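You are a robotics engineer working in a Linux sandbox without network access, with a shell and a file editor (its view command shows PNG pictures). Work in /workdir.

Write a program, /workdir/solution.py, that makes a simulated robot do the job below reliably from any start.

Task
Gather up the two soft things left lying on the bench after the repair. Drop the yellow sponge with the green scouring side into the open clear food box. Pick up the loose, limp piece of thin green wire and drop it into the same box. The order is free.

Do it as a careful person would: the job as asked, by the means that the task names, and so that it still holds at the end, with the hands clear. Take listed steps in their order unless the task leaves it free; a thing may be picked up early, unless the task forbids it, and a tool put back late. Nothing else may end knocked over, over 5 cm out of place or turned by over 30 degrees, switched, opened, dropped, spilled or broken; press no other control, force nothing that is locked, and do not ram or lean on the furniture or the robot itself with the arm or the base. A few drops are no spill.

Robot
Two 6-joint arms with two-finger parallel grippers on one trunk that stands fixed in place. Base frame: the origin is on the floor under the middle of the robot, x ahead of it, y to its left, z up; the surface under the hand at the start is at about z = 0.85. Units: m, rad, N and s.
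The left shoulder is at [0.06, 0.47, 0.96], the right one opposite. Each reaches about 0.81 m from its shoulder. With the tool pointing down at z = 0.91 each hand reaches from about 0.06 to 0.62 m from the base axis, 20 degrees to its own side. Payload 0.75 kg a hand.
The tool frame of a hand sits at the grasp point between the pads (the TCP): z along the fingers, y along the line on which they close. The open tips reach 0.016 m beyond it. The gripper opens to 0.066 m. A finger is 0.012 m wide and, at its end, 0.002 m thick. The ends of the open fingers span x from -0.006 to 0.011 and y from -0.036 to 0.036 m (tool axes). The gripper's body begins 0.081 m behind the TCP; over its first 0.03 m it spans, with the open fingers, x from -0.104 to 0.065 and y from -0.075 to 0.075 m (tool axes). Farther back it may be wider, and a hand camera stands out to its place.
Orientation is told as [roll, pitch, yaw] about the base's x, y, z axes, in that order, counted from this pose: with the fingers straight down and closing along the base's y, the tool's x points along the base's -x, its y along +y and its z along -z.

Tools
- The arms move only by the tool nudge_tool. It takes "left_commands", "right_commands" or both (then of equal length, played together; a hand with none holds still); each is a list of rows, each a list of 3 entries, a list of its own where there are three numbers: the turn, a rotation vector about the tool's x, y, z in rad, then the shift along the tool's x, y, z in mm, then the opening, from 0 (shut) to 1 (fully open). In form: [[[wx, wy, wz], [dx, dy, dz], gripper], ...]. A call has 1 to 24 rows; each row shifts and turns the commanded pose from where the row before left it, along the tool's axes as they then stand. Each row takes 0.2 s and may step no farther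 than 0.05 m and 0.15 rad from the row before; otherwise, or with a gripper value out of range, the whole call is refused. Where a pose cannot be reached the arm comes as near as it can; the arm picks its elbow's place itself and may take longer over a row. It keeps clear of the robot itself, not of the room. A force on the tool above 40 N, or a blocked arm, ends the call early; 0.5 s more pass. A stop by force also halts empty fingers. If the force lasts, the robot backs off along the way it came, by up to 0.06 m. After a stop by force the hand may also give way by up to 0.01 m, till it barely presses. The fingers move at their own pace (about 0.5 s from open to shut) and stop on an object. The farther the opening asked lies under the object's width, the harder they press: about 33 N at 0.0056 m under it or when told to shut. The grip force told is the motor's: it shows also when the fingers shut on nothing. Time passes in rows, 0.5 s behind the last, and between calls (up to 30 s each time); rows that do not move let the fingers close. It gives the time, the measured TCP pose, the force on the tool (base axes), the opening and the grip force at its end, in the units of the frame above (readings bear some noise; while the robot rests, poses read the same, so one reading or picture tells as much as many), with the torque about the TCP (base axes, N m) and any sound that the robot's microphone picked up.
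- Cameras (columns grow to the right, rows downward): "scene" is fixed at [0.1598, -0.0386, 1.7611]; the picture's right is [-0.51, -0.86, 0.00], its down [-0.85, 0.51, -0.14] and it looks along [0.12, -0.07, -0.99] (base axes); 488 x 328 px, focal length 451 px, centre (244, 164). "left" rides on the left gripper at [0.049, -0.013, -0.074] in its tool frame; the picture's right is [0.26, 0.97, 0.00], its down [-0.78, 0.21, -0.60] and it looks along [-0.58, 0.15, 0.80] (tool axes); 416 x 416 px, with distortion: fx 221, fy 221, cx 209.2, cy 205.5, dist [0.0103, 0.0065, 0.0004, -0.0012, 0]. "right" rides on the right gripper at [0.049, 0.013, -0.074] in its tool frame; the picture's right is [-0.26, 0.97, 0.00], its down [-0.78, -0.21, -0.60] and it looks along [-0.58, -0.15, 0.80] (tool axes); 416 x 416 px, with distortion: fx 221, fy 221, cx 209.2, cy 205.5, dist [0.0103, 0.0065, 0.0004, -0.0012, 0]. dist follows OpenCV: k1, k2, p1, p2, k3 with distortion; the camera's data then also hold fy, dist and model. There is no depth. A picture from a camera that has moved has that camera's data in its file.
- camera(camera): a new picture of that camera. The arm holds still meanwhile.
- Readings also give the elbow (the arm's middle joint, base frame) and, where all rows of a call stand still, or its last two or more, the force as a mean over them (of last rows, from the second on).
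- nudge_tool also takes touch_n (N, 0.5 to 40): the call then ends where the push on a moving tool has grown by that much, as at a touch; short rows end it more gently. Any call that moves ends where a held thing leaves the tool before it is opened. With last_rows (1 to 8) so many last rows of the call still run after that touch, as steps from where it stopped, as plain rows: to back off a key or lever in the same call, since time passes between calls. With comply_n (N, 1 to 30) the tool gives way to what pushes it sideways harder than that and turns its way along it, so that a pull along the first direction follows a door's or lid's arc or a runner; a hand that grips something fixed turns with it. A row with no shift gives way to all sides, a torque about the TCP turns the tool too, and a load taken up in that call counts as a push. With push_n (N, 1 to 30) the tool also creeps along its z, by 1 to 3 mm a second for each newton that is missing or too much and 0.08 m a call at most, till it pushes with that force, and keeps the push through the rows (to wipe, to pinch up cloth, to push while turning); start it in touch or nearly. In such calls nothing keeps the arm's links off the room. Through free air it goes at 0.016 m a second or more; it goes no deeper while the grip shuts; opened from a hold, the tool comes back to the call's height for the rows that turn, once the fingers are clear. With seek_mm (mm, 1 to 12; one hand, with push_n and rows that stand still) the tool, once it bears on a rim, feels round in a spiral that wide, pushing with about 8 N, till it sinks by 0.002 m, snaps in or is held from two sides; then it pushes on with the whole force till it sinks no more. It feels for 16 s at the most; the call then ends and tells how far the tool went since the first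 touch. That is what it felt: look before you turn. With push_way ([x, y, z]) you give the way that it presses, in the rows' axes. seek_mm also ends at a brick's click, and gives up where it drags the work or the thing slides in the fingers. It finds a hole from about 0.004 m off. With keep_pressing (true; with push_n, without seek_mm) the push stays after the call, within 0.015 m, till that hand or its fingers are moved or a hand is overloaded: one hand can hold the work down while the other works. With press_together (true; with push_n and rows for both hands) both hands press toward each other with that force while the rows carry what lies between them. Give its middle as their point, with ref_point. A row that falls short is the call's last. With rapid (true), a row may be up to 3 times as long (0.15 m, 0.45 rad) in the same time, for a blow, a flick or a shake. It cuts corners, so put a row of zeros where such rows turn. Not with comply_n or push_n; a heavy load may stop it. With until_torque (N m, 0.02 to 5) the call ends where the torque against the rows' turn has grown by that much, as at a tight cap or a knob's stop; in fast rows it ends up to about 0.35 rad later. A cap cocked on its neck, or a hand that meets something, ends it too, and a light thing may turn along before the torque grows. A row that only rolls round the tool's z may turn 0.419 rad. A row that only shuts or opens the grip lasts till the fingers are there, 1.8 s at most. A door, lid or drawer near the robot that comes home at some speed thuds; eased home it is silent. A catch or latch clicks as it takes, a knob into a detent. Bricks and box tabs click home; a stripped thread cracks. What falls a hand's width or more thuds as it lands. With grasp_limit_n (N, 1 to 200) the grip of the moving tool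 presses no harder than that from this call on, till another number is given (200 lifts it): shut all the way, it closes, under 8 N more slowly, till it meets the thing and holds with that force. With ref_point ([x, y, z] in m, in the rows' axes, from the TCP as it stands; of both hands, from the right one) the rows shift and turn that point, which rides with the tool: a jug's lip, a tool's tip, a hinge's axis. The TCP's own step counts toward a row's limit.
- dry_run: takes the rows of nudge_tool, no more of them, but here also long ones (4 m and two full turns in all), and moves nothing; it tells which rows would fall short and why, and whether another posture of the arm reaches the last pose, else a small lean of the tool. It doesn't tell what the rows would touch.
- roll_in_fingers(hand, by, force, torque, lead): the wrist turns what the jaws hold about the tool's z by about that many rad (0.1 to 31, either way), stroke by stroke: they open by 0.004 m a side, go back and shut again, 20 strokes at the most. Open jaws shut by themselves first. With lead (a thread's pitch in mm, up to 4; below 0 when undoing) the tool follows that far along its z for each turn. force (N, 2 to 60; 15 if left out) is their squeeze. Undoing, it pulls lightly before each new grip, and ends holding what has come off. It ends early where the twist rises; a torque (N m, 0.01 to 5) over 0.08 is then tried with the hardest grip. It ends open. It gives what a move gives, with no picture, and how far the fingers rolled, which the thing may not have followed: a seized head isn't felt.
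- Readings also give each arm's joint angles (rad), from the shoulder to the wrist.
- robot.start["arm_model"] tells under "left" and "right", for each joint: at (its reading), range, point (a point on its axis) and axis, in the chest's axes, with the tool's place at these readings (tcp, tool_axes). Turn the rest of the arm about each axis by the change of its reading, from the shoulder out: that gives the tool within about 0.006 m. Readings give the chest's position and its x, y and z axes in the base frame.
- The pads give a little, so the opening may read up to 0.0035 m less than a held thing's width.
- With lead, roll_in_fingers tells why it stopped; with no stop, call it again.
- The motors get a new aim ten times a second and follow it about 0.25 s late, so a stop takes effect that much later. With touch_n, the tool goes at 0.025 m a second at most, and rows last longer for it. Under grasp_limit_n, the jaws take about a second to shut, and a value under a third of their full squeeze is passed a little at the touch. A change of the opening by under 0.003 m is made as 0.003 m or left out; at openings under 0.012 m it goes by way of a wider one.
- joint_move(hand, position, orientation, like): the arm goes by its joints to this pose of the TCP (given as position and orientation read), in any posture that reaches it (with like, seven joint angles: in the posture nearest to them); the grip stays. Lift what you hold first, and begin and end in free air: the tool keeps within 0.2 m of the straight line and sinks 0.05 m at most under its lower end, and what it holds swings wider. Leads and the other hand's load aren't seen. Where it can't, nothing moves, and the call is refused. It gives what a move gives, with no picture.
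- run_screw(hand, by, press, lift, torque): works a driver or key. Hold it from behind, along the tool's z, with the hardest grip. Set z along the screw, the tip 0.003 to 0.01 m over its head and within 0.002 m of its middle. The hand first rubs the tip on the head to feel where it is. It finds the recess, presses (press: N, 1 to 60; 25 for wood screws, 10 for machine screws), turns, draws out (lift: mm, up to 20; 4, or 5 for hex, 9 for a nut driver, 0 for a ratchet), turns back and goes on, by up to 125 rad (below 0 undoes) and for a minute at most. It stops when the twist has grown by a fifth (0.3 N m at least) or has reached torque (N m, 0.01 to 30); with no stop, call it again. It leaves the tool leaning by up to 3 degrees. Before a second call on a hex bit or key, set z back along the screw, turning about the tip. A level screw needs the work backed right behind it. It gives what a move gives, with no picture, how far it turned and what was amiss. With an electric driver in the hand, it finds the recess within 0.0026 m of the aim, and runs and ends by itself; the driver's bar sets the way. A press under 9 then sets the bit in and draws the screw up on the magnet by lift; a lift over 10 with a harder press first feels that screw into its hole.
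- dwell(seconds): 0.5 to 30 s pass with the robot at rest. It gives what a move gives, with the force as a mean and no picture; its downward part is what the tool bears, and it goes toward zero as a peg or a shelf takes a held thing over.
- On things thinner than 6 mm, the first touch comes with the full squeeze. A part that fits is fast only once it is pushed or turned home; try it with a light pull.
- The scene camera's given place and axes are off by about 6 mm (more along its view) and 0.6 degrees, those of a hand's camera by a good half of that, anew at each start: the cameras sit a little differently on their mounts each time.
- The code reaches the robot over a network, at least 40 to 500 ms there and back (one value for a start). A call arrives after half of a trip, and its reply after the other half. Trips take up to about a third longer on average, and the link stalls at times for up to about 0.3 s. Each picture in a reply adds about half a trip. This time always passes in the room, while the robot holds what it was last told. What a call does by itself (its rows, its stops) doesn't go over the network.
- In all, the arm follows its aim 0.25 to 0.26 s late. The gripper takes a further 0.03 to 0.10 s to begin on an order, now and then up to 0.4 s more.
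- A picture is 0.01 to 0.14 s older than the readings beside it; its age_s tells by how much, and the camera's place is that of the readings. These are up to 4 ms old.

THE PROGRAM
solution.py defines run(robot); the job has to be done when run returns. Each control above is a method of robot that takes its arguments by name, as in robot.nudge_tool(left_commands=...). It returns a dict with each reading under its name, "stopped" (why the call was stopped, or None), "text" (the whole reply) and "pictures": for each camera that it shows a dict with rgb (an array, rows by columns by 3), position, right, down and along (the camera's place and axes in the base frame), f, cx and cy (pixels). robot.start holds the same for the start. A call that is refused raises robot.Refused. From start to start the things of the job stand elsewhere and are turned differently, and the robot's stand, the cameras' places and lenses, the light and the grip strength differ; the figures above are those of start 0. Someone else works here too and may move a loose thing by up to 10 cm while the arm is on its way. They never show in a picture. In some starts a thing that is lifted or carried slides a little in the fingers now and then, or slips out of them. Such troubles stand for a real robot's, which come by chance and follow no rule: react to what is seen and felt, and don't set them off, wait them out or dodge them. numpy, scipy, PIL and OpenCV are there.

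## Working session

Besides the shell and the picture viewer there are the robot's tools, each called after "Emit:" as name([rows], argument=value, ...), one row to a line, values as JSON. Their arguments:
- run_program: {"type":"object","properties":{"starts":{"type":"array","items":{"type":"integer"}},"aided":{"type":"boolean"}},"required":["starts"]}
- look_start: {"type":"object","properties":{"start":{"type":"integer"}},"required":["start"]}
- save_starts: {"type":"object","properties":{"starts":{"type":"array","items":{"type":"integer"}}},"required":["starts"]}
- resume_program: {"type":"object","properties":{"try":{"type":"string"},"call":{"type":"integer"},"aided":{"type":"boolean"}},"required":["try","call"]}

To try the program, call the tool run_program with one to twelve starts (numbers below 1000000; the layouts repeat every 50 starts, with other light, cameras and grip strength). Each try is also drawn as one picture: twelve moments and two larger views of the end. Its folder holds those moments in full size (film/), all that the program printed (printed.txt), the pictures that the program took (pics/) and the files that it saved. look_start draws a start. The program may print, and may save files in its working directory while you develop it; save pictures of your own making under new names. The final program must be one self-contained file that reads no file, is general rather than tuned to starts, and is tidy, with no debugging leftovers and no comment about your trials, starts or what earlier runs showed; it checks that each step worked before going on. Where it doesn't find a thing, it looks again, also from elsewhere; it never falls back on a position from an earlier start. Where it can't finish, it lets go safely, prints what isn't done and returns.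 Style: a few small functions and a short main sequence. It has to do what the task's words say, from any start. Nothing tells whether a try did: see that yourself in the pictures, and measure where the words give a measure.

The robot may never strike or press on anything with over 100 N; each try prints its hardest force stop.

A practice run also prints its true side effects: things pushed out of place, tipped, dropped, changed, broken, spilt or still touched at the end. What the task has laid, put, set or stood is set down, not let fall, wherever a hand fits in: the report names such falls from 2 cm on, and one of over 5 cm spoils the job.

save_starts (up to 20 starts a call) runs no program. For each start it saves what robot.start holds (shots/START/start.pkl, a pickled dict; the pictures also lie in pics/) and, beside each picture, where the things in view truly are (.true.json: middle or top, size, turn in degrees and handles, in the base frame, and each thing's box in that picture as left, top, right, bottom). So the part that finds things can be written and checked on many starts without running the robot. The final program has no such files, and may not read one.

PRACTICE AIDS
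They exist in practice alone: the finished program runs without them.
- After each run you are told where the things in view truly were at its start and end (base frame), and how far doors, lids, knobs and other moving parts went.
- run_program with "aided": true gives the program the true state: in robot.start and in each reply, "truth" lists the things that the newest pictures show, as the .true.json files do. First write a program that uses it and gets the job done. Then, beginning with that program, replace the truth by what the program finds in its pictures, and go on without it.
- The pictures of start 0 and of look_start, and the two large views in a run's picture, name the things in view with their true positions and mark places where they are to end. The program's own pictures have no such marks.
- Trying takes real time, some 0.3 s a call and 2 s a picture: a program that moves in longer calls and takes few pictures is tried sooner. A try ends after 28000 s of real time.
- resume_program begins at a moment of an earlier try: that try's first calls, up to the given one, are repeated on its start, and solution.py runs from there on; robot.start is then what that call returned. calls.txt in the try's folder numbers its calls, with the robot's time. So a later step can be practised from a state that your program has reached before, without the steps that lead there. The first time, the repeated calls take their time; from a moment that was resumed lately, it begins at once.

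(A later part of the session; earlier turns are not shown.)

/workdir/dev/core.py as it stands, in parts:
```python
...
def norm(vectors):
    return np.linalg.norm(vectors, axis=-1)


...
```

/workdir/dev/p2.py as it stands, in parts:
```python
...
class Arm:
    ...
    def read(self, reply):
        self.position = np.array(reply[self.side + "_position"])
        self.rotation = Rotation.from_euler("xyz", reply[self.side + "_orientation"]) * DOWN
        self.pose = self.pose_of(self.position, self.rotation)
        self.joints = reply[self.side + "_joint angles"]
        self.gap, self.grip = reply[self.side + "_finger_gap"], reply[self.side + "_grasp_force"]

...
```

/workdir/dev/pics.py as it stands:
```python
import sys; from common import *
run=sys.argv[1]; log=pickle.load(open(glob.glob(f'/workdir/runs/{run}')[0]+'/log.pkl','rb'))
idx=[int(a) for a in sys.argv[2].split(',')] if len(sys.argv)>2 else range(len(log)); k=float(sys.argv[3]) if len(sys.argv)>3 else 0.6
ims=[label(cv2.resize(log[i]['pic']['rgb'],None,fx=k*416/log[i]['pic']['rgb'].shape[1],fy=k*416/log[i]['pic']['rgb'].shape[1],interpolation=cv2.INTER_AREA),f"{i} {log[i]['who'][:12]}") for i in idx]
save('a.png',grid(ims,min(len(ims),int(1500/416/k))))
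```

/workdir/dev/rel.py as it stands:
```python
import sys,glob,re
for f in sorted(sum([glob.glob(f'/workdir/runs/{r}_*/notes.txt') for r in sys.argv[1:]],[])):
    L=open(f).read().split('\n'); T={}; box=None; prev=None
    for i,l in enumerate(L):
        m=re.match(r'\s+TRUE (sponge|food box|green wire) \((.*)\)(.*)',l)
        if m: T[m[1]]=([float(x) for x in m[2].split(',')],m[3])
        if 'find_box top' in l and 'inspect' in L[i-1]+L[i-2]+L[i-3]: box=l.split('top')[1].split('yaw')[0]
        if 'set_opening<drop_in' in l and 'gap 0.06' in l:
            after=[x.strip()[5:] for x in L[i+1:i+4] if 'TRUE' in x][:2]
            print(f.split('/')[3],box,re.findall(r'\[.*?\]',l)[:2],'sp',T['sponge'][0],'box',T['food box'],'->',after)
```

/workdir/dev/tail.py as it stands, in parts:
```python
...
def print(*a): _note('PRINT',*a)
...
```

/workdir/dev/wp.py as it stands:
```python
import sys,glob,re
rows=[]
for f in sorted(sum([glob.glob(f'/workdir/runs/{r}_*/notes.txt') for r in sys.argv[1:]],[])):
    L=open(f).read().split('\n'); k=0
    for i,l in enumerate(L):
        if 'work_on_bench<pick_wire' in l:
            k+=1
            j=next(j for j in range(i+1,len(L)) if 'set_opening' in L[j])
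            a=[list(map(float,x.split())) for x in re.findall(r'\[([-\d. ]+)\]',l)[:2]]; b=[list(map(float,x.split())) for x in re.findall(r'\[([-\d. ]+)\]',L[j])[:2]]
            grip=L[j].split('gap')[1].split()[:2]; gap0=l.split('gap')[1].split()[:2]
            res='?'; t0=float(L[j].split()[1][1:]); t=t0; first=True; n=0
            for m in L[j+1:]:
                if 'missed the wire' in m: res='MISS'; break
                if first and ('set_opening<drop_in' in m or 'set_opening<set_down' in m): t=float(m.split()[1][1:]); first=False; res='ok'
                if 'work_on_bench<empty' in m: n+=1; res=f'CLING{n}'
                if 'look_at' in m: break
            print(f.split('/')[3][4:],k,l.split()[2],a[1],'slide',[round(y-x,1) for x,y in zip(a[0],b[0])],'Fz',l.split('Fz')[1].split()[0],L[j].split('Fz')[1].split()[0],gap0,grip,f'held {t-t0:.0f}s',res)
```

Emit:
run_program(starts=[74,75,76,77,78,79,80,81,82,54,59,66], aided=true)

```text
start 74: the program ran to its end; ended at 94 s after 82 calls; force stops 0; side effects: none; picture: runs/039_start74/film.png
truly, at the start (base frame, m): sponge middle [0.474, -0.37, 0.866]; food box middle [0.39, -0.216, 0.88], turned -88.0 degrees; green wire middle [0.513, -0.218, 0.851]; used cable tie middle [0.581, 0.563, 0.852], turned -70.0 degrees
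truly, at the end (base frame, m): sponge middle [0.391, -0.216, 0.871]; food box middle [0.39, -0.216, 0.88], turned -88.0 degrees; throttle slider middle [0.587, -0.592, 0.892], slid to -0.0 (shut 0.0, open 0.04); transmitter power switch middle [0.595, -0.638, 0.892], slid to 0.0 (shut 0.0, open 0.012); used cable tie middle [0.581, 0.563, 0.852], turned -70.0 degrees; steering wheel middle [0.607, -0.7, 0.894], turned to 45.0 degrees (shut 0.0, open 90.0); spare shock absorber middle [0.605, 0.637, 0.856], turned -78.0 degrees
truly, parts that move: throttle slider slides from 0 (shut) to 40 (open) mm: -0 at the start, -0 to -0 on the way, -0 at the end; steering wheel turns from 0 (shut) to 90 (open) degrees: 45 at the start, 45 to 45 on the way, 45 at the end; front left wheel turns from 0 (shut) to 360 (open) degrees: -0 at the start, -0 to -0 on the way, -0 at the end; steering knuckle turns from 0 (shut) to 16 (open) degrees: 0 at the start, 0 to 0 on the way, 0 at the end; servo lead turns from 0 (shut) to 50 (open) degrees: -0 at the start, -0 to -0 on the way, -0 at the end; suspension arm turns from 0 (shut) to 7 (open) degrees: -0 at the start, -0 to -0 on the way, -0 at the end; suspension arm turns from 0 (shut) to 7 (open) degrees: -0 at the start, -0 to -0 on the way, -0 at the end; suspension arm turns from 0 (shut) to 7 (open) degrees: -0 at the start, -0 to -0 on the way, -0 at the end

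start 75: the program ran to its end; ended at 96 s after 70 calls; force stops 0; side effects: none; picture: runs/039_start75/film.png
truly, at the start (base frame, m): sponge middle [0.392, -0.321, 0.866]; food box middle [0.514, 0.012, 0.88], turned -179.0 degrees; green wire middle [0.563, -0.168, 0.851]
truly, at the end (base frame, m): sponge middle [0.524, 0.012, 0.871]; food box middle [0.514, 0.012, 0.88], turned -179.0 degrees; green wire middle [0.496, 0.035, 0.856]
truly, parts that move: front left wheel turns from 0 (shut) to 360 (open) degrees: -0 at the start, -0 to -0 on the way, -0 at the end; suspension arm turns from 0 (shut) to 7 (open) degrees: -0 at the start, -0 to -0 on the way, -0 at the end; suspension arm turns from 0 (shut) to 7 (open) degrees: -0 at the start, -0 to -0 on the way, -0 at the end; servo lead turns from 0 (shut) to 50 (open) degrees: -0 at the start, -0 to -0 on the way, -0 at the end; servo lead turns from 0 (shut) to 50 (open) degrees: 0 at the start, 0 to 0 on the way, 0 at the end; steering knuckle turns from 0 (shut) to 16 (open) degrees: 0 at the start, 0 to 0 on the way, 0 at the end; front right wheel turns from 0 (shut) to 360 (open) degrees: 0 at the start, 0 to 0 on the way, 0 at the end; pickup wheel turns from 0 (shut) to 360 (open) degrees: -0 at the start, -0 to -0 on the way, -0 at the end

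start 76: the program ran to its end; ended at 105 s after 72 calls; force stops 0; side effects: none; picture: runs/039_start76/film.png
truly, at the start (base frame, m): sponge middle [0.374, -0.294, 0.866]; food box middle [0.416, 0.024, 0.88], turned 53.0 degrees; green wire middle [0.563, -0.118, 0.851]
truly, at the end (base frame, m): sponge middle [0.423, 0.031, 0.872]; food box middle [0.416, 0.024, 0.88], turned 53.0 degrees
truly, parts that move: front left wheel turns from 0 (shut) to 360 (open) degrees: -0 at the start, -0 to -0 on the way, -0 at the end; suspension arm turns from 0 (shut) to 7 (open) degrees: -0 at the start, -0 to -0 on the way, -0 at the end; servo lead turns from 0 (shut) to 50 (open) degrees: -0 at the start, -0 to -0 on the way, -0 at the end; suspension arm turns from 0 (shut) to 7 (open) degrees: -0 at the start, -0 to -0 on the way, -0 at the end; motor fan turns from 0 (shut) to 360 (open) degrees: -0 at the start, -0 to -0 on the way, -0 at the end; steering knuckle turns from 0 (shut) to 16 (open) degrees: 0 at the start, 0 to 0 on the way, 0 at the end; front right wheel turns from 0 (shut) to 360 (open) degrees: 0 at the start, 0 to 0 on the way, 0 at the end; battery strap turns from 180 (shut) to 0 (open) degrees: -0 at the start, -0 to -0 on the way, -0 at the end

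start 77: the program ran to its end; ended at 108 s after 75 calls; force stops 0; side effects: none; picture: runs/039_start77/film.png
truly, at the start (base frame, m): sponge middle [0.334, -0.2, 0.866]; food box middle [0.465, -0.017, 0.88], turned -49.0 degrees; green wire middle [0.513, -0.168, 0.851]; front left wheel middle [0.687, -0.102, 0.88], turned to -0.0 degrees (shut 0.0, open 360.0)
truly, at the end (base frame, m): sponge middle [0.463, -0.014, 0.871]; food box middle [0.464, -0.018, 0.88], turned -49.0 degrees; throttle slider middle [0.587, -0.542, 0.892], slid to -0.0 (shut 0.0, open 0.04); transmitter power switch middle [0.595, -0.588, 0.892], slid to 0.0 (shut 0.0, open 0.012); steering wheel middle [0.607, -0.65, 0.894], turned to 45.0 degrees (shut 0.0, open 90.0)
truly, parts that move: front left wheel turns from 0 (shut) to 360 (open) degrees: -0 at the start, -0 to -0 on the way, -0 at the end; throttle slider slides from 0 (shut) to 40 (open) mm: -0 at the start, -0 to -0 on the way, -0 at the end; suspension arm turns from 0 (shut) to 7 (open) degrees: -0 at the start, -0 to -0 on the way, -0 at the end; servo lead turns from 0 (shut) to 50 (open) degrees: 0 at the start, 0 to 0 on the way, 0 at the end; servo lead turns from 0 (shut) to 50 (open) degrees: -0 at the start, -0 to -0 on the way, -0 at the end; steering knuckle turns from 0 (shut) to 16 (open) degrees: 0 at the start, 0 to 0 on the way, 0 at the end; front right wheel turns from 0 (shut) to 360 (open) degrees: 0 at the start, 0 to 0 on the way, 0 at the end; pickup wheel turns from 0 (shut) to 360 (open) degrees: -0 at the start, -0 to -0 on the way, -0 at the end

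start 78: the program ran to its end; ended at 84 s after 70 calls; force stops 0; side effects: none; picture: runs/039_start78/film.png
truly, at the start (base frame, m): sponge middle [0.322, -0.274, 0.866]; food box middle [0.313, 0.02, 0.88], turned 109.0 degrees; green wire middle [0.463, -0.218, 0.851]; front left wheel middle [0.637, -0.152, 0.88], turned to -0.0 degrees (shut 0.0, open 360.0); suspension arm middle [0.664, -0.128, 0.874], turned to -0.0 degrees (shut 0.0, open 7.0); pickup wheel middle [0.693, 0.106, 0.878], turned to -0.0 degrees (shut 0.0, open 360.0)
truly, at the end (base frame, m): sponge middle [0.311, 0.022, 0.872]; food box middle [0.313, 0.02, 0.88], turned 109.0 degrees; throttle slider middle [0.537, -0.592, 0.892], slid to -0.0 (shut 0.0, open 0.04); transmitter power switch middle [0.545, -0.638, 0.892], slid to 0.0 (shut 0.0, open 0.012); steering wheel middle [0.557, -0.7, 0.894], turned to 45.0 degrees (shut 0.0, open 90.0); radio transmitter middle [0.596, -0.65, 0.893], turned -90.0 degrees; spare wheel middle [0.595, 0.7, 0.863], turned 30.0 degrees
truly, parts that move: front left wheel turns from 0 (shut) to 360 (open) degrees: -0 at the start, -0 to -0 on the way, -0 at the end; suspension arm turns from 0 (shut) to 7 (open) degrees: -0 at the start, -0 to -0 on the way, -0 at the end; pickup wheel turns from 0 (shut) to 360 (open) degrees: -0 at the start, -0 to -0 on the way, -0 at the end; steering knuckle turns from 0 (shut) to 16 (open) degrees: 0 at the start, 0 to 0 on the way, 0 at the end; front right wheel turns from 0 (shut) to 360 (open) degrees: 0 at the start, 0 to 0 on the way, 0 at the end; servo lead turns from 0 (shut) to 50 (open) degrees: -0 at the start, -0 to -0 on the way, -0 at the end; servo lead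 turns from 0 (shut) to 50 (open) degrees: 0 at the start, 0 to 0 on the way, 0 at the end; servo lead turns from 0 (shut) to 50 (open) degrees: -0 at the start, -0 to -0 on the way, -0 at the end

start 79: the program ran to its end; ended at 153 s after 122 calls; force stops 0; side effects: none; picture: runs/039_start79/film.png
truly, at the start (base frame, m): sponge middle [0.361, -0.249, 0.866]; food box middle [0.432, 0.092, 0.88], turned -70.0 degrees; green wire middle [0.513, -0.118, 0.851]
truly, at the end (base frame, m): sponge middle [0.429, 0.101, 0.872]; food box middle [0.432, 0.092, 0.88], turned -70.0 degrees; throttle slider middle [0.587, -0.492, 0.892], slid to -0.0 (shut 0.0, open 0.04); transmitter power switch middle [0.595, -0.538, 0.892], slid to 0.0 (shut 0.0, open 0.012); steering wheel middle [0.607, -0.6, 0.894], turned to 45.0 degrees (shut 0.0, open 90.0)
truly, parts that move: throttle slider slides from 0 (shut) to 40 (open) mm: -0 at the start, -0 to -0 on the way, -0 at the end; steering wheel turns from 0 (shut) to 90 (open) degrees: 45 at the start, 45 to 45 on the way, 45 at the end; front left wheel turns from 0 (shut) to 360 (open) degrees: -0 at the start, -0 to -0 on the way, -0 at the end; servo lead turns from 0 (shut) to 50 (open) degrees: -0 at the start, -0 to -0 on the way, -0 at the end; suspension arm turns from 0 (shut) to 7 (open) degrees: -0 at the start, -0 to -0 on the way, -0 at the end; motor fan turns from 0 (shut) to 360 (open) degrees: -0 at the start, -0 to -0 on the way, -0 at the end; rear left wheel turns from 0 (shut) to 360 (open) degrees: -0 at the start, -0 to -0 on the way, -0 at the end; steering knuckle turns from 0 (shut) to 16 (open) degrees: 0 at the start, 0 to 0 on the way, 0 at the end

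start 80: the program ran to its end; ended at 103 s after 72 calls; force stops 0; side effects: none; picture: runs/039_start80/film.png
truly, at the start (base frame, m): sponge middle [0.48, -0.333, 0.866]; food box middle [0.485, -0.004, 0.88], turned 11.0 degrees; green wire middle [0.563, -0.118, 0.851]
truly, at the end (base frame, m): sponge middle [0.494, -0.002, 0.871]; food box middle [0.485, -0.004, 0.88], turned 11.0 degrees
truly, parts that move: front left wheel turns from 0 (shut) to 360 (open) degrees: -0 at the start, -0 to -0 on the way, -0 at the end; suspension arm turns from 0 (shut) to 7 (open) degrees: -0 at the start, -0 to -0 on the way, -0 at the end; servo lead turns from 0 (shut) to 50 (open) degrees: -0 at the start, -0 to -0 on the way, -0 at the end; steering knuckle turns from 0 (shut) to 16 (open) degrees: 0 at the start, 0 to 0 on the way, 0 at the end; front right wheel turns from 0 (shut) to 360 (open) degrees: 0 at the start, 0 to 0 on the way, 0 at the end; pickup wheel turns from 0 (shut) to 360 (open) degrees: -0 at the start, -0 to -0 on the way, -0 at the end; servo lead turns from 0 (shut) to 50 (open) degrees: -0 at the start, -0 to -0 on the way, -0 at the end; servo lead turns from 0 (shut) to 50 (open) degrees: 0 at the start, 0 to 0 on the way, 0 at the end

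start 81: the program ran to its end; ended at 94 s after 70 calls; force stops 0; side effects: none; picture: runs/039_start81/film.png
truly, at the start (base frame, m): sponge middle [0.457, -0.215, 0.866]; food box middle [0.331, -0.008, 0.88], turned 125.0 degrees; green wire middle [0.463, -0.118, 0.851]; front left wheel middle [0.637, -0.052, 0.88], turned to -0.0 degrees (shut 0.0, open 360.0)
truly, at the end (base frame, m): sponge middle [0.329, -0.006, 0.872]; food box middle [0.331, -0.008, 0.88], turned 125.0 degrees; throttle slider middle [0.537, -0.492, 0.892], slid to -0.0 (shut 0.0, open 0.04); transmitter power switch middle [0.545, -0.538, 0.892], slid to 0.0 (shut 0.0, open 0.012); steering wheel middle [0.557, -0.6, 0.894], turned to 45.0 degrees (shut 0.0, open 90.0); radio transmitter middle [0.596, -0.55, 0.893], turned -90.0 degrees; marker cone middle [0.555, -0.705, 0.871], turned -90.0 degrees; marker cone middle [0.515, -0.775, 0.871], turned -67.0 degrees
truly, parts that move: front left wheel turns from 0 (shut) to 360 (open) degrees: -0 at the start, -0 to -0 on the way, -0 at the end; transmitter power switch slides from 0 (shut) to 12 (open) mm: 0 at the start, 0 to 0 on the way, 0 at the end; steering wheel turns from 0 (shut) to 90 (open) degrees: 45 at the start, 45 to 45 on the way, 45 at the end; suspension arm turns from 0 (shut) to 7 (open) degrees: -0 at the start, -0 to -0 on the way, -0 at the end; servo lead turns from 0 (shut) to 50 (open) degrees: -0 at the start, -0 to -0 on the way, -0 at the end; servo lead turns from 0 (shut) to 50 (open) degrees: 0 at the start, 0 to 0 on the way, 0 at the end; steering knuckle turns from 0 (shut) to 16 (open) degrees: 0 at the start, 0 to 0 on the way, 0 at the end; front right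 wheel turns from 0 (shut) to 360 (open) degrees: 0 at the start, 0 to 0 on the way, 0 at the end

start 82: the program ran to its end; ended at 88 s after 75 calls; force stops 0; side effects: none; picture: runs/039_start82/film.png
truly, at the start (base frame, m): sponge middle [0.382, -0.412, 0.866]; food box middle [0.456, -0.178, 0.88], turned 109.0 degrees; green wire middle [0.563, -0.218, 0.851]
truly, at the end (base frame, m): sponge middle [0.457, -0.18, 0.872]; food box middle [0.455, -0.178, 0.88], turned 109.0 degrees; throttle slider middle [0.637, -0.592, 0.892], slid to -0.0 (shut 0.0, open 0.04)
truly, parts that move: front left wheel turns from 0 (shut) to 360 (open) degrees: -0 at the start, -0 to -0 on the way, -0 at the end; steering knuckle turns from 0 (shut) to 16 (open) degrees: 0 at the start, 0 to 0 on the way, 0 at the end; suspension arm turns from 0 (shut) to 7 (open) degrees: -0 at the start, -0 to -0 on the way, -0 at the end; servo lead turns from 0 (shut) to 50 (open) degrees: -0 at the start, -0 to -0 on the way, 0 at the end; front right wheel turns from 0 (shut) to 360 (open) degrees: 0 at the start, 0 to 0 on the way, 0 at the end; motor fan turns from 0 (shut) to 360 (open) degrees: -0 at the start, -0 to -0 on the way, -0 at the end; servo lead turns from 0 (shut) to 50 (open) degrees: -0 at the start, -0 to -0 on the way, -0 at the end; servo lead turns from 0 (shut) to 50 (open) degrees: 0 at the start, 0 to 0 on the way, 0 at the end

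start 54: the program ran to its end; ended at 207 s after 135 calls; force stops 0; side effects: none; picture: runs/039_start54/film.png
truly, at the start (base frame, m): sponge middle [0.326, -0.251, 0.866]; food box middle [0.46, 0.059, 0.88], turned 150.0 degrees; green wire middle [0.513, -0.068, 0.851]
truly, at the end (base frame, m): sponge middle [0.458, 0.061, 0.872]; food box middle [0.46, 0.059, 0.88], turned 150.0 degrees; transmitter power switch middle [0.595, -0.488, 0.892], slid to 0.0 (shut 0.0, open 0.012); throttle slider middle [0.587, -0.442, 0.892], slid to -0.0 (shut 0.0, open 0.04); steering wheel middle [0.607, -0.55, 0.894], turned to 45.0 degrees (shut 0.0, open 90.0); marker cone middle [0.605, -0.655, 0.871], turned -90.0 degrees
truly, parts that move: transmitter power switch slides from 0 (shut) to 12 (open) mm: 0 at the start, 0 to 0 on the way, 0 at the end; steering wheel turns from 0 (shut) to 90 (open) degrees: 45 at the start, 45 to 45 on the way, 45 at the end; front left wheel turns from 0 (shut) to 360 (open) degrees: -0 at the start, -0 to -0 on the way, -0 at the end; servo lead turns from 0 (shut) to 50 (open) degrees: -0 at the start, -0 to -0 on the way, -0 at the end; servo lead turns from 0 (shut) to 50 (open) degrees: 0 at the start, 0 to 0 on the way, 0 at the end; suspension arm turns from 0 (shut) to 7 (open) degrees: -0 at the start, -0 to -0 on the way, -0 at the end; suspension arm turns from 0 (shut) to 7 (open) degrees: -0 at the start, -0 to -0 on the way, -0 at the end; rear left wheel turns from 0 (shut) to 360 (open) degrees: -0 at the start, -0 to -0 on the way, -0 at the end

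start 59: the program ran to its end; ended at 174 s after 150 calls; force stops 0; side effects: none; picture: runs/039_start59/film.png
truly, at the start (base frame, m): sponge middle [0.421, -0.337, 0.866]; food box middle [0.381, 0.115, 0.88], turned -81.0 degrees; green wire middle [0.563, -0.118, 0.851]
truly, at the end (base frame, m): sponge middle [0.378, 0.123, 0.872]; food box middle [0.381, 0.115, 0.88], turned -81.0 degrees; green wire middle [0.399, 0.123, 0.87]
truly, parts that move: front left wheel turns from 0 (shut) to 360 (open) degrees: -0 at the start, -0 to -0 on the way, -0 at the end; servo lead turns from 0 (shut) to 50 (open) degrees: -0 at the start, -0 to -0 on the way, -0 at the end; suspension arm turns from 0 (shut) to 7 (open) degrees: -0 at the start, -0 to -0 on the way, -0 at the end; motor fan turns from 0 (shut) to 360 (open) degrees: -0 at the start, -0 to -0 on the way, -0 at the end; rear left wheel turns from 0 (shut) to 360 (open) degrees: -0 at the start, -0 to -0 on the way, -0 at the end; front right wheel turns from 0 (shut) to 360 (open) degrees: 0 at the start, 0 to 0 on the way, 0 at the end; throttle slider slides from 0 (shut) to 40 (open) mm: -0 at the start, -0 to -0 on the way, -0 at the end; suspension arm turns from 0 (shut) to 7 (open) degrees: -0 at the start, -0 to -0 on the way, -0 at the end

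start 66: the program ran to its end; ended at 365 s after 265 calls; force stops 0; side effects: none; picture: runs/039_start66/film.png
truly, at the start (base frame, m): sponge middle [0.562, -0.335, 0.866]; food box middle [0.518, 0.024, 0.88], turned -172.0 degrees; green wire middle [0.563, -0.218, 0.851]
truly, at the end (base frame, m): sponge middle [0.517, 0.025, 0.872]; food box middle [0.518, 0.024, 0.88], turned -172.0 degrees; green wire middle [0.486, 0.006, 0.855]
truly, parts that move: front left wheel turns from 0 (shut) to 360 (open) degrees: -0 at the start, -0 to -0 on the way, -0 at the end; servo lead turns from 0 (shut) to 50 (open) degrees: -0 at the start, -0 to -0 on the way, -0 at the end; suspension arm turns from 0 (shut) to 7 (open) degrees: -0 at the start, -0 to -0 on the way, -0 at the end; suspension arm turns from 0 (shut) to 7 (open) degrees: -0 at the start, -0 to -0 on the way, -0 at the end; steering knuckle turns from 0 (shut) to 16 (open) degrees: 0 at the start, 0 to 0 on the way, 0 at the end; front right wheel turns from 0 (shut) to 360 (open) degrees: 0 at the start, 0 to 0 on the way, 0 at the end; motor fan turns from 0 (shut) to 360 (open) degrees: -0 at the start, -0 to -0 on the way, -0 at the end; rear left wheel turns from 0 (shut) to 360 (open) degrees: -0 at the start, -0 to -0 on the way, -0 at the end
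```

```bash
cd /workdir/dev; python3 summ.py 039; python3 wp.py 039 | cut -c1-200 | tail -30; python3 rel.py 039 | tail -15
```

```text
039_start54 t=206.1 g[-14, 8, 5] s[3, -1, 22] | [30.5] relay [370. -40. 850.] g Win e [129.4] relay [370. -40. 850.] e g Sin
039_start59 t=173.7 g[-5, 19, 20] s[-8, -2, 22] | [24.6] relay [420. -35. 850.] g Win e [98.6] relay [420. -35. 850.] e g Sin
039_start66 t=364.4 g[34, 13, 5] s[1, -1, 22] | [27.4] relay [410. -80. 850.] [66.9] relay [410. -80. 850.] [104.1] relay [410. -80. 850.] [139.1] relay [410. -80. 850.] [175.7] relay [410. -80. 850.] [213.1] relay [410. -80. 850.] g Win e [298.8] relay [410. -80. 850.] g Sin
039_start74 t=94.1 g[0, -21, 5] s[0, 1, 21] | s s g Win e g Sin
039_start75 t=95.6 g[18, -23, 6] s[-10, 0, 21] | g Win e g Sin
039_start76 t=104.3 g[-13, 4, 5] s[10, -1, 22] | g Win e g Sin
039_start77 t=107.4 g[-5, -22, 5] s[-4, 2, 21] | g Win e g Sin
039_start78 t=83.7 g[-3, 20, 5] s[3, 1, 22] | g Win e g Sin
039_start79 t=153.1 g[-13, 15, 5] s[-9, 0, 22] | [25.4] relay [365. -60. 850.] g Win e [97.8] relay [365. -60. 850.] e g Sin
039_start80 t=102.2 g[-10, 19, 5] s[9, 0, 21] | g Win e g Sin
039_start81 t=93.7 g[-5, 7, 5] s[3, 0, 22] | g Win e g Sin
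039_start82 t=87.6 g[9, -11, 6] s[-3, -1, 22] | g Win e g Sin
start54 1 r [0.0, -14.0, 43.0] slide [2.8, -2.3, -0.1] Fz 8.0 7.1 ['0.0163', '0.1'] ['0.0046', '0.5'] held 18s ok
start54 2 l [0.0, -11.0, -31.0] slide [-1.3, -2.0, 0.1] Fz 12.3 9.1 ['0.0156', '0.1'] ['0.0053', '0.5'] held 17s ok
start59 1 r [0.0, -17.0, 38.0] slide [1.5, -0.7, 0.1] Fz 6.6 9.0 ['0.0159', '0.0'] ['0.0063', '1.0'] held 13s ok
start59 2 l [3.0, -22.0, -76.0] slide [-0.6, -2.6, 0.1] Fz 8.0 6.1 ['0.0163', '0.3'] ['0.0048', '0.6'] held 14s ok
start66 1 r [-2.0, -4.0, 40.0] slide [-0.7, 1.5, -0.5] Fz 10.4 5.8 ['0.0162', '0.1'] ['0.0045', '0.6'] held 15s ok
start66 2 r [0.0, 0.0, 114.0] slide [-2.7, -1.1, -0.3] Fz 15.8 11.2 ['0.0153', '1.2'] ['0.0055', '3.0'] held 12s ok
start66 3 r [0.0, 0.0, 116.0] slide [-0.7, -0.1, -0.4] Fz 9.5 10.4 ['0.0168', '0.1'] ['0.006', '2.0'] held 13s ok
start66 4 r [1.0, 0.0, 130.0] slide [1.2, 0.9, -0.1] Fz 11.4 7.3 ['0.0151', '0.1'] ['0.004', '0.0'] held 13s ok
start66 5 r [1.0, 0.0, 129.0] slide [0.9, 0.7, -0.1] Fz 9.4 9.1 ['0.0173', '0.0'] ['0.0048', '0.3'] held 14s ok
start66 6 r [1.0, 1.0, 126.0] slide [1.2, 0.5, -0.1] Fz 9.4 10.4 ['0.0172', '0.1'] ['0.0042', '0.1'] held 13s ok
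start66 7 l [2.0, -27.0, -64.0] slide [-1.0, -2.3, -0.2] Fz 6.2 4.8 ['0.0158', '0.0'] ['0.0056', '0.2'] held 15s ok
start74 1 r [2.0, 1.0, 36.0] slide [1.5, -1.7, -0.5] Fz 14.3 11.5 ['0.0156', '0.1'] ['0.0056', '0.6'] held 13s ok
start75 1 r [-2.0, -6.0, 44.0] slide [-1.5, 2.1, -0.3] Fz 13.9 8.8 ['0.0162', '0.1'] ['0.0046', '0.5'] held 15s ok
start76 1 r [1.0, -13.0, 42.0] slide [3.0, -2.5, -0.3] Fz 9.1 8.9 ['0.0162', '0.1'] ['0.0042', '0.3'] held 17s ok
start77 1 r [0.0, 0.0, 42.0] slide [-0.6, 1.0, 0.0] Fz 12.1 8.1 ['0.0158', '0.0'] ['0.0062', '2.2'] held 15s ok
start78 1 r [1.0, 0.0, 43.0] slide [2.7, -3.0, -0.1] Fz 15.6 11.2 ['0.0161', '0.1'] ['0.0046', '0.9'] held 13s ok
start79 1 r [0.0, -4.0, 37.0] slide [2.0, -2.8, 0.0] Fz 8.4 5.6 ['0.0155', '0.0'] ['0.0049', '0.4'] held 14s ok
start79 2 l [0.0, -17.0, -60.0] slide [2.8, 0.0, -0.2] Fz 6.5 8.0 ['0.0158', '0.0'] ['0.0059', '0.5'] held 14s ok
start80 1 r [-4.0, -14.0, 41.0] slide [-0.4, 1.6, -0.5] Fz 8.7 8.0 ['0.0156', '0.1'] ['0.0049', '0.4'] held 14s ok
start81 1 r [0.0, 0.0, 43.0] slide [3.1, -3.3, 0.3] Fz 15.5 9.2 ['0.0161', '0.4'] ['0.0046', '0.8'] held 14s ok
start82 1 r [1.0, -1.0, 45.0] slide [0.9, -1.4, -0.3] Fz 11.7 9.6 ['0.0155', '0.0'] ['0.0052', '0.9'] held 13s ok
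039_start54 [461  64 913]  ['[460.1  64.4 934.1]', '[ -2 -10 -27]'] sp [0.461, 0.058, 0.922] box ([0.46, 0.059, 0.88], ' 150.0 0') -> ['sponge (0.458, 0.061, 0.872) 0.889', 'green wire (0.468, 0.045, 0.855) 0.856']
039_start59 [379 113 910]  ['[379.5 109.8 927.4]', '[  1  -3 -83]'] sp [0.38, 0.113, 0.916] box ([0.381, 0.115, 0.88], ' -81.0 0') -> ['sponge (0.378, 0.123, 0.872) 0.889', 'green wire (0.399, 0.123, 0.87) 0.913']
039_start66 [517  25 910]  ['[515.3  28.9 937.7]', '[-16 -27  14]'] sp [0.518, 0.024, 0.922] box ([0.518, 0.024, 0.88], ' -172.0 0') -> ['sponge (0.517, 0.025, 0.872) 0.889', 'green wire (0.486, 0.006, 0.855) 0.856']
039_start74 [ 393 -216  911]  ['[ 392.9 -213.3  929.2]', '[-2  3 89]'] sp [0.39, -0.217, 0.917] box ([0.39, -0.216, 0.88], ' -88.0 0') -> ['sponge (0.391, -0.216, 0.871) 0.888']
039_start75 [521   7 911]  ['[515.7   3.6 935.2]', '[ 15 -37   1]'] sp [0.517, 0.015, 0.931] box ([0.514, 0.012, 0.88], ' -179.0 0') -> ['sponge (0.524, 0.012, 0.871) 0.888', 'green wire (0.496, 0.035, 0.856) 0.86']
039_start76 [421  25 910]  ['[418.3  21.2 928.4]', '[ -3 -23  55]'] sp [0.419, 0.027, 0.926] box ([0.416, 0.024, 0.88], ' 53.0 0') -> ['sponge (0.423, 0.031, 0.872) 0.889', 'green wire (0.405, 0.016, 0.855) 0.856']
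039_start77 [465 -20 909]  ['[461.3 -22.1 934.4]', '[-20  -7 133]'] sp [0.463, -0.018, 0.922] box ([0.464, -0.018, 0.88], ' -49.0 0') -> ['sponge (0.463, -0.014, 0.871) 0.888']
039_start78 [309  28 911]  ['[309.8  27.8 929.8]', '[ -3  -6 110]'] sp [0.314, 0.021, 0.92] box ([0.313, 0.02, 0.88], ' 109.0 0') -> ['sponge (0.311, 0.022, 0.872) 0.889', 'green wire (0.295, 0.011, 0.855) 0.855']
039_start79 [434  91 911]  ['[433.6  88.7 931.3]', '[  0  -1 -67]'] sp [0.432, 0.092, 0.92] box ([0.432, 0.092, 0.88], ' -70.0 0') -> ['sponge (0.429, 0.101, 0.872) 0.889', 'green wire (0.442, 0.109, 0.855) 0.856']
039_start80 [488  -8 916]  ['[485.7 -11.8 937.4]', '[ 12 -24  10]'] sp [0.488, 0.0, 0.927] box ([0.485, -0.004, 0.88], ' 11.0 0') -> ['sponge (0.494, -0.002, 0.871) 0.888']
039_start81 [326   2 909]  ['[322.9   4.4 929.7]', '[ -3  -1 128]'] sp [0.329, -0.006, 0.92] box ([0.331, -0.008, 0.88], ' 125.0 0') -> ['sponge (0.329, -0.006, 0.872) 0.89']
039_start82 [ 460 -180  909]  ['[ 459.  -180.   924.6]', '[  0   6 109]'] sp [0.455, -0.177, 0.919] box ([0.455, -0.178, 0.88], ' 109.0 0') -> ['sponge (0.457, -0.18, 0.872) 0.89', 'green wire (0.462, -0.166, 0.856) 0.856']
```

```bash
cd /workdir/dev; grep -n "PIC\|TRUE green\|drop_in\|_is_in" ../runs/039_start59/notes.txt | cut -c1-170 | sed -n 1,200p | awk 'NR>18' | head -70
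```

```text
54:32 PIC 7 scene look_from_above
58:34 PIC 8 left look_at<inspect
61:36 PIC 9 left look_at<pick_wire
64:38 PIC 10 left pick_wire<fetch
69:42 PIC 11 left pick_wire<fetch
74:      TRUE green wire (0.419, -0.056, 0.855) 0.859
76:      TRUE green wire (0.42, -0.052, 0.936) 0.965
77:47 PIC 12 left colour_at_tips<pick_wire
78:      TRUE green wire (0.419, -0.052, 0.937) 0.965
81:      TRUE green wire (0.37, 0.13, 0.985) 1.032
82:49 PIC 13 scene look_from_above<deliver
84:50 t68.0 l close_in<drop_in [366.7 107.4 991.7] [ -2   1 -87] Fz -0.3 gap 0.0 11.6  
85:      TRUE green wire (0.369, 0.136, 0.976) 1.023
86:51 t68.8 l close_in<drop_in [367.1 106.  988.3] [ -2   0 -87] Fz 4.0 gap 0.0 11.9  
87:      TRUE green wire (0.37, 0.134, 0.972) 1.019
88:52 t70.2 l close_in<drop_in [365.9 107.1 950.3] [ -2  -1 -87] Fz 3.6 gap 0.0 11.9  
89:      TRUE green wire (0.369, 0.136, 0.934) 0.98
90:53 t71.2 l close_in<drop_in [366.7 105.9 937.8] [ -1  -1 -87] Fz 4.4 gap 0.0 12.4  
91:      TRUE green wire (0.37, 0.134, 0.921) 0.967
92:54 t72.0 l close_in<drop_in [366.6 105.9 932.9] [ -1  -2 -87] Fz 5.2 gap 0.0 11.8  
93:      TRUE green wire (0.369, 0.134, 0.916) 0.961
94:55 t72.8 l close_in<drop_in [366.  106.5 929. ] [ -1  -2 -87] Fz 4.9 gap 0.0 11.7  
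95:      TRUE green wire (0.369, 0.135, 0.912) 0.957
96:56 t74.2 l set_opening<drop_in [365.5 106.2 928.8] [ -1  -2 -87] Fz 1.2 gap 0.0281 0.0  
97:      TRUE green wire (0.398, 0.122, 0.87) 0.913
99:58 PIC 14 left colour_at_tips<load_clings
102:60 PIC 15 left look_at<inspect
104:     wire_is_in True
107:63 PIC 16 scene look_from_above
112:65 PIC 17 right look_at<pick_sponge
115:67 PIC 18 right straddle<pick_sponge
119:70 PIC 19 right straddle<pick_sponge
128:76 PIC 20 right edge_caught<pick_sponge
152:88 PIC 21 right colour_at_tips<load_clings
156:91 PIC 22 scene look_from_above
161:93 PIC 23 left look_at<inspect
164:95 PIC 24 left look_at<inspect
167:97 PIC 25 left look_at<inspect
170:99 PIC 26 left look_at<pick_sponge
173:101 PIC 27 left straddle<pick_sponge
177:104 PIC 28 left straddle<pick_sponge
191:113 PIC 29 left edge_caught<pick_sponge
195:115 PIC 30 left straddle<pick_sponge
199:118 PIC 31 left straddle<pick_sponge
225:134 PIC 32 scene look_from_above<deliver
228:135 t159.5 l close_in<drop_in [378.7 108.6 976.3] [  0  -1 -83] Fz 2.3 gap 0.0425 5.6  
230:136 t160.3 l close_in<drop_in [380.9 108.9 973.9] [  1  -1 -83] Fz 3.4 gap 0.0425 5.9  
232:137 t161.1 l close_in<drop_in [380.8 107.9 970.9] [  1  -2 -83] Fz 2.7 gap 0.0425 5.6  
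234:138 t162.3 l close_in<drop_in [379.2 108.8 946.9] [  1  -3 -83] Fz 5.2 gap 0.0425 5.4  
236:139 t163.3 l close_in<drop_in [380.7 107.7 939.9] [  1  -3 -83] Fz 5.7 gap 0.0425 5.2  
238:140 t164.3 l close_in<drop_in [379.5 109.2 928.5] [  1  -3 -83] Fz -0.2 gap 0.0425 5.9  
240:141 t165.7 l set_opening<drop_in [379.5 109.8 927.4] [  1  -3 -83] Fz 3.2 gap 0.0659 0.2  
242:      TRUE green wire (0.399, 0.123, 0.87) 0.913
244:143 PIC 33 left colour_at_tips<load_clings
247:145 PIC 34 left look_at<inspect
250:147 PIC 35 left look_at<inspect
252:     sponge_is_in True
255:150 PIC 36 scene look_from_above
```

```bash
cd /workdir/dev; python3 pics.py 039_start59 11,12,14,15,35,36 1.15
```

```text
(no output)
```

View /workdir/view/a.png

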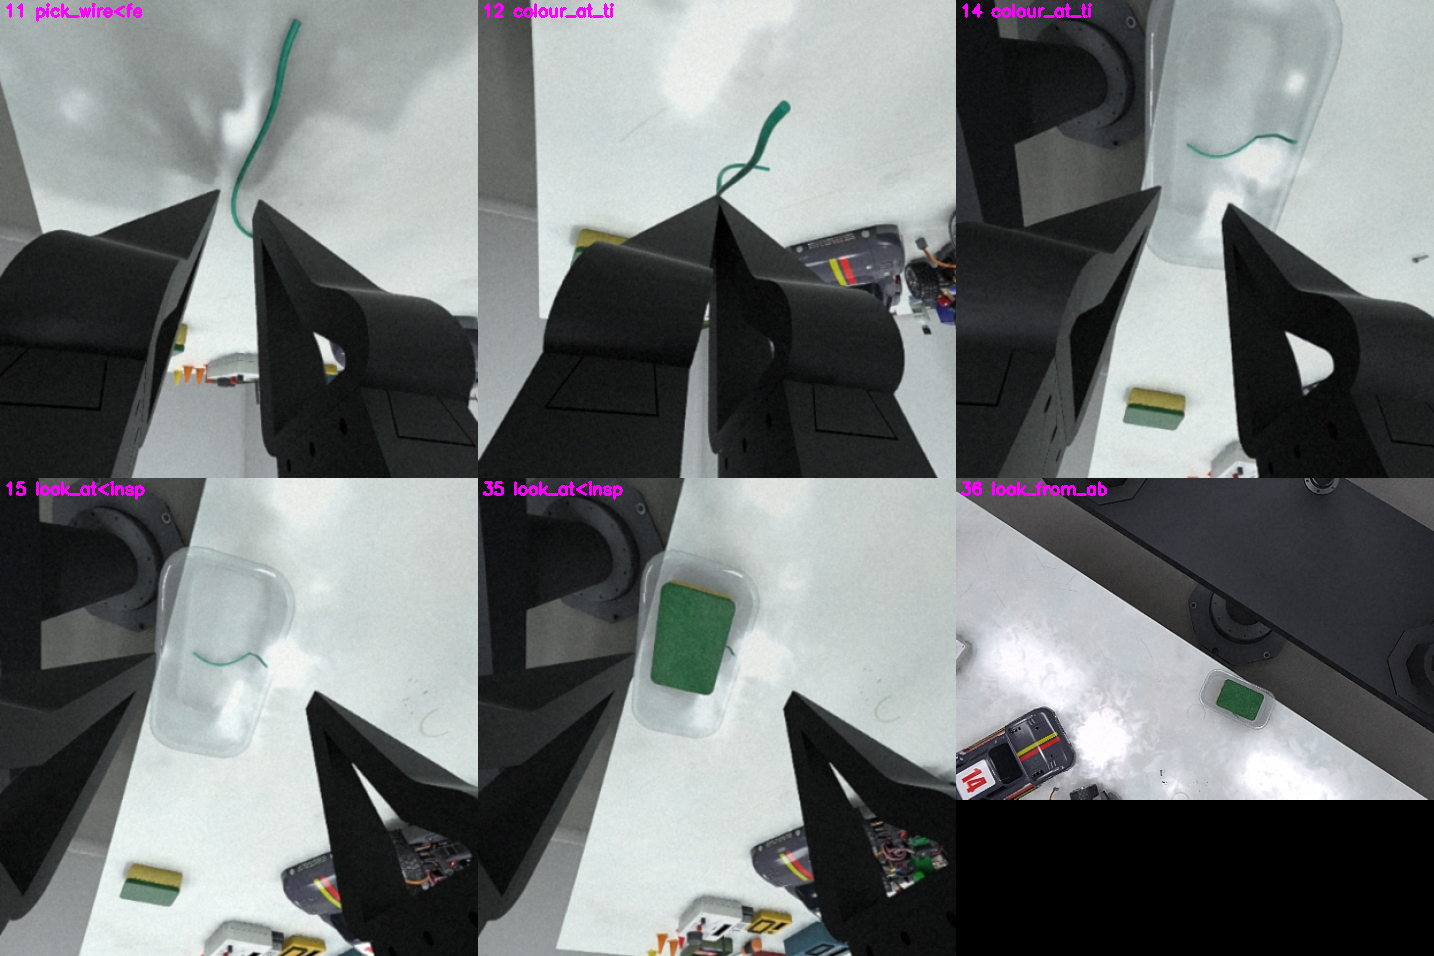

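```bash
cd /workdir/dev; cat > piv.py <<'E'
import sys,glob,re,numpy as np
for d in sorted(glob.glob(f'/workdir/runs/{sys.argv[1]}*')):
    L=open(d+'/notes.txt').read().split('\n'); w=None; tcp=None; seq=[]; on=False
    for i,l in enumerate(L):
        m=re.match(r'\s+TRUE green wire \(([^)]*)\) (\S+)',l)
        if m: w=(np.array(eval(m.group(1))),float(m.group(2)))
        m=re.match(r'\d+ t([\d.]+) (\w) (\S+) \[([^\]]*)\] \[([^\]]*)\]',l)
        if m:
            if on and tcp is not None and who.startswith(('rise<pick','carry')) or (on and m.group(3).startswith('set_opening<') and 'pick' not in m.group(3)):
                seq.append(f"{who[:5]}:h{norm(w[0][:2]*1000-tcp[:2]):.0f},z{w[0][2]*1000-tcp[2]:.0f},top{w[1]*1000-tcp[2]:.0f}" if (norm:=np.linalg.norm) else '')
            who=m.group(3); tcp=np.array(m.group(4).split(),float)
            if who.startswith('set_opening<pick_wire'): on=True; seq=[]; g=l.split('gap')[1].split()[:2]
            elif on and who.startswith('set_opening<'):
                m2=re.match(r'\s+TRUE green wire \(([^)]*)\) (\S+)',L[i+1])
                print(d.split('/')[-1],g,' '.join(seq),who[12:],'->',m2 and (eval(m2.group(1))[2],m2.group(2))); on=False
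E
python3 piv.py 039
```

```text
039_start54 ['0.0', '14.7'] rise<:h5,z-22,top-17 carry:h12,z-20,top-14 close:h12,z-21,top-16 set_down -> (0.851, '0.853')
039_start54 ['0.0011', '15.5'] rise<:h13,z-19,top-15 carry:h10,z-20,top-16 close:h11,z-20,top-16 drop_in -> (0.855, '0.857')
039_start59 ['0.0007', '11.4'] rise<:h6,z-28,top-14 carry:h15,z-25,top-16 close:h16,z-22,top-15 set_down -> (0.851, '0.851')
039_start59 ['0.0', '13.2'] rise<:h16,z-25,top3 carry:h28,z-17,top30 close:h29,z-17,top28 drop_in -> (0.87, '0.913')
039_start66 ['0.0009', '25.6'] rise<:h8,z-24,top-9 carry:h17,z-22,top-14 close:h17,z-20,top-16 set_down -> (0.851, '0.851')
039_start66 ['0.0007', '18.7'] rise<:h17,z-22,top-12 carry:h17,z-23,top-13 close:h16,z-20,top-14 set_down -> (0.851, '0.851')
039_start66 ['0.0012', '16.0'] rise<:h16,z-22,top-12 carry:h15,z-25,top-11 close:h15,z-21,top-14 set_down -> (0.851, '0.851')
039_start66 ['0.0006', '27.1'] rise<:h16,z-22,top-12 carry:h15,z-23,top-12 close:h16,z-19,top-13 set_down -> (0.851, '0.851')
039_start66 ['0.0006', '22.8'] rise<:h17,z-23,top-13 carry:h17,z-24,top-14 close:h18,z-19,top-14 set_down -> (0.851, '0.851')
039_start66 ['0.0', '22.2'] rise<:h15,z-13,top-12 carry:h15,z-16,top-13 close:h15,z-16,top-12 set_down -> (0.852, '0.852')
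039_start66 ['0.0', '10.9'] rise<:h9,z-27,top-10 carry:h26,z-23,top7 close:h47,z-79,top-76 drop_in -> None
039_start74 ['0.0008', '20.2'] rise<:h3,z-18,top-12 carry:h4,z-21,top-14 close:h3,z-21,top-15 drop_in -> (0.855, '0.855')
039_start75 ['0.0007', '19.7'] rise<:h3,z-21,top-15 carry:h11,z-18,top6 close:h16,z-21,top-2 drop_in -> (0.857, '0.859')
039_start76 ['0.0', '17.6'] rise<:h10,z-16,top-13 carry:h7,z-19,top-15 close:h8,z-20,top-16 drop_in -> (0.855, '0.856')
039_start77 ['0.0009', '14.4'] rise<:h6,z-21,top-10 carry:h3,z-22,top-5 close:h4,z-21,top-4 drop_in -> (0.855, '0.855')
039_start78 ['0.0006', '24.5'] rise<:h11,z-21,top-13 carry:h14,z-23,top-11 close:h15,z-23,top-12 drop_in -> (0.855, '0.855')
039_start79 ['0.0005', '22.7'] rise<:h2,z-20,top-9 carry:h3,z-22,top-14 close:h5,z-24,top-14 set_down -> (0.867, '0.88')
039_start79 ['0.0', '13.7'] rise<:h0,z-29,top-16 carry:h10,z-28,top-14 close:h10,z-29,top-15 drop_in -> (0.856, '0.861')
039_start80 ['0.0', '13.1'] rise<:h7,z-27,top-18 carry:h17,z-26,top-11 close:h20,z-16,top-10 drop_in -> (0.855, '0.856')
039_start81 ['0.0006', '25.5'] rise<:h13,z-22,top-8 carry:h19,z-20,top-11 close:h19,z-20,top-12 drop_in -> (0.855, '0.855')
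039_start82 ['0.0007', '21.2'] rise<:h4,z-23,top-12 carry:h3,z-27,top-14 close:h3,z-33,top-14 drop_in -> (0.856, '0.858')
```

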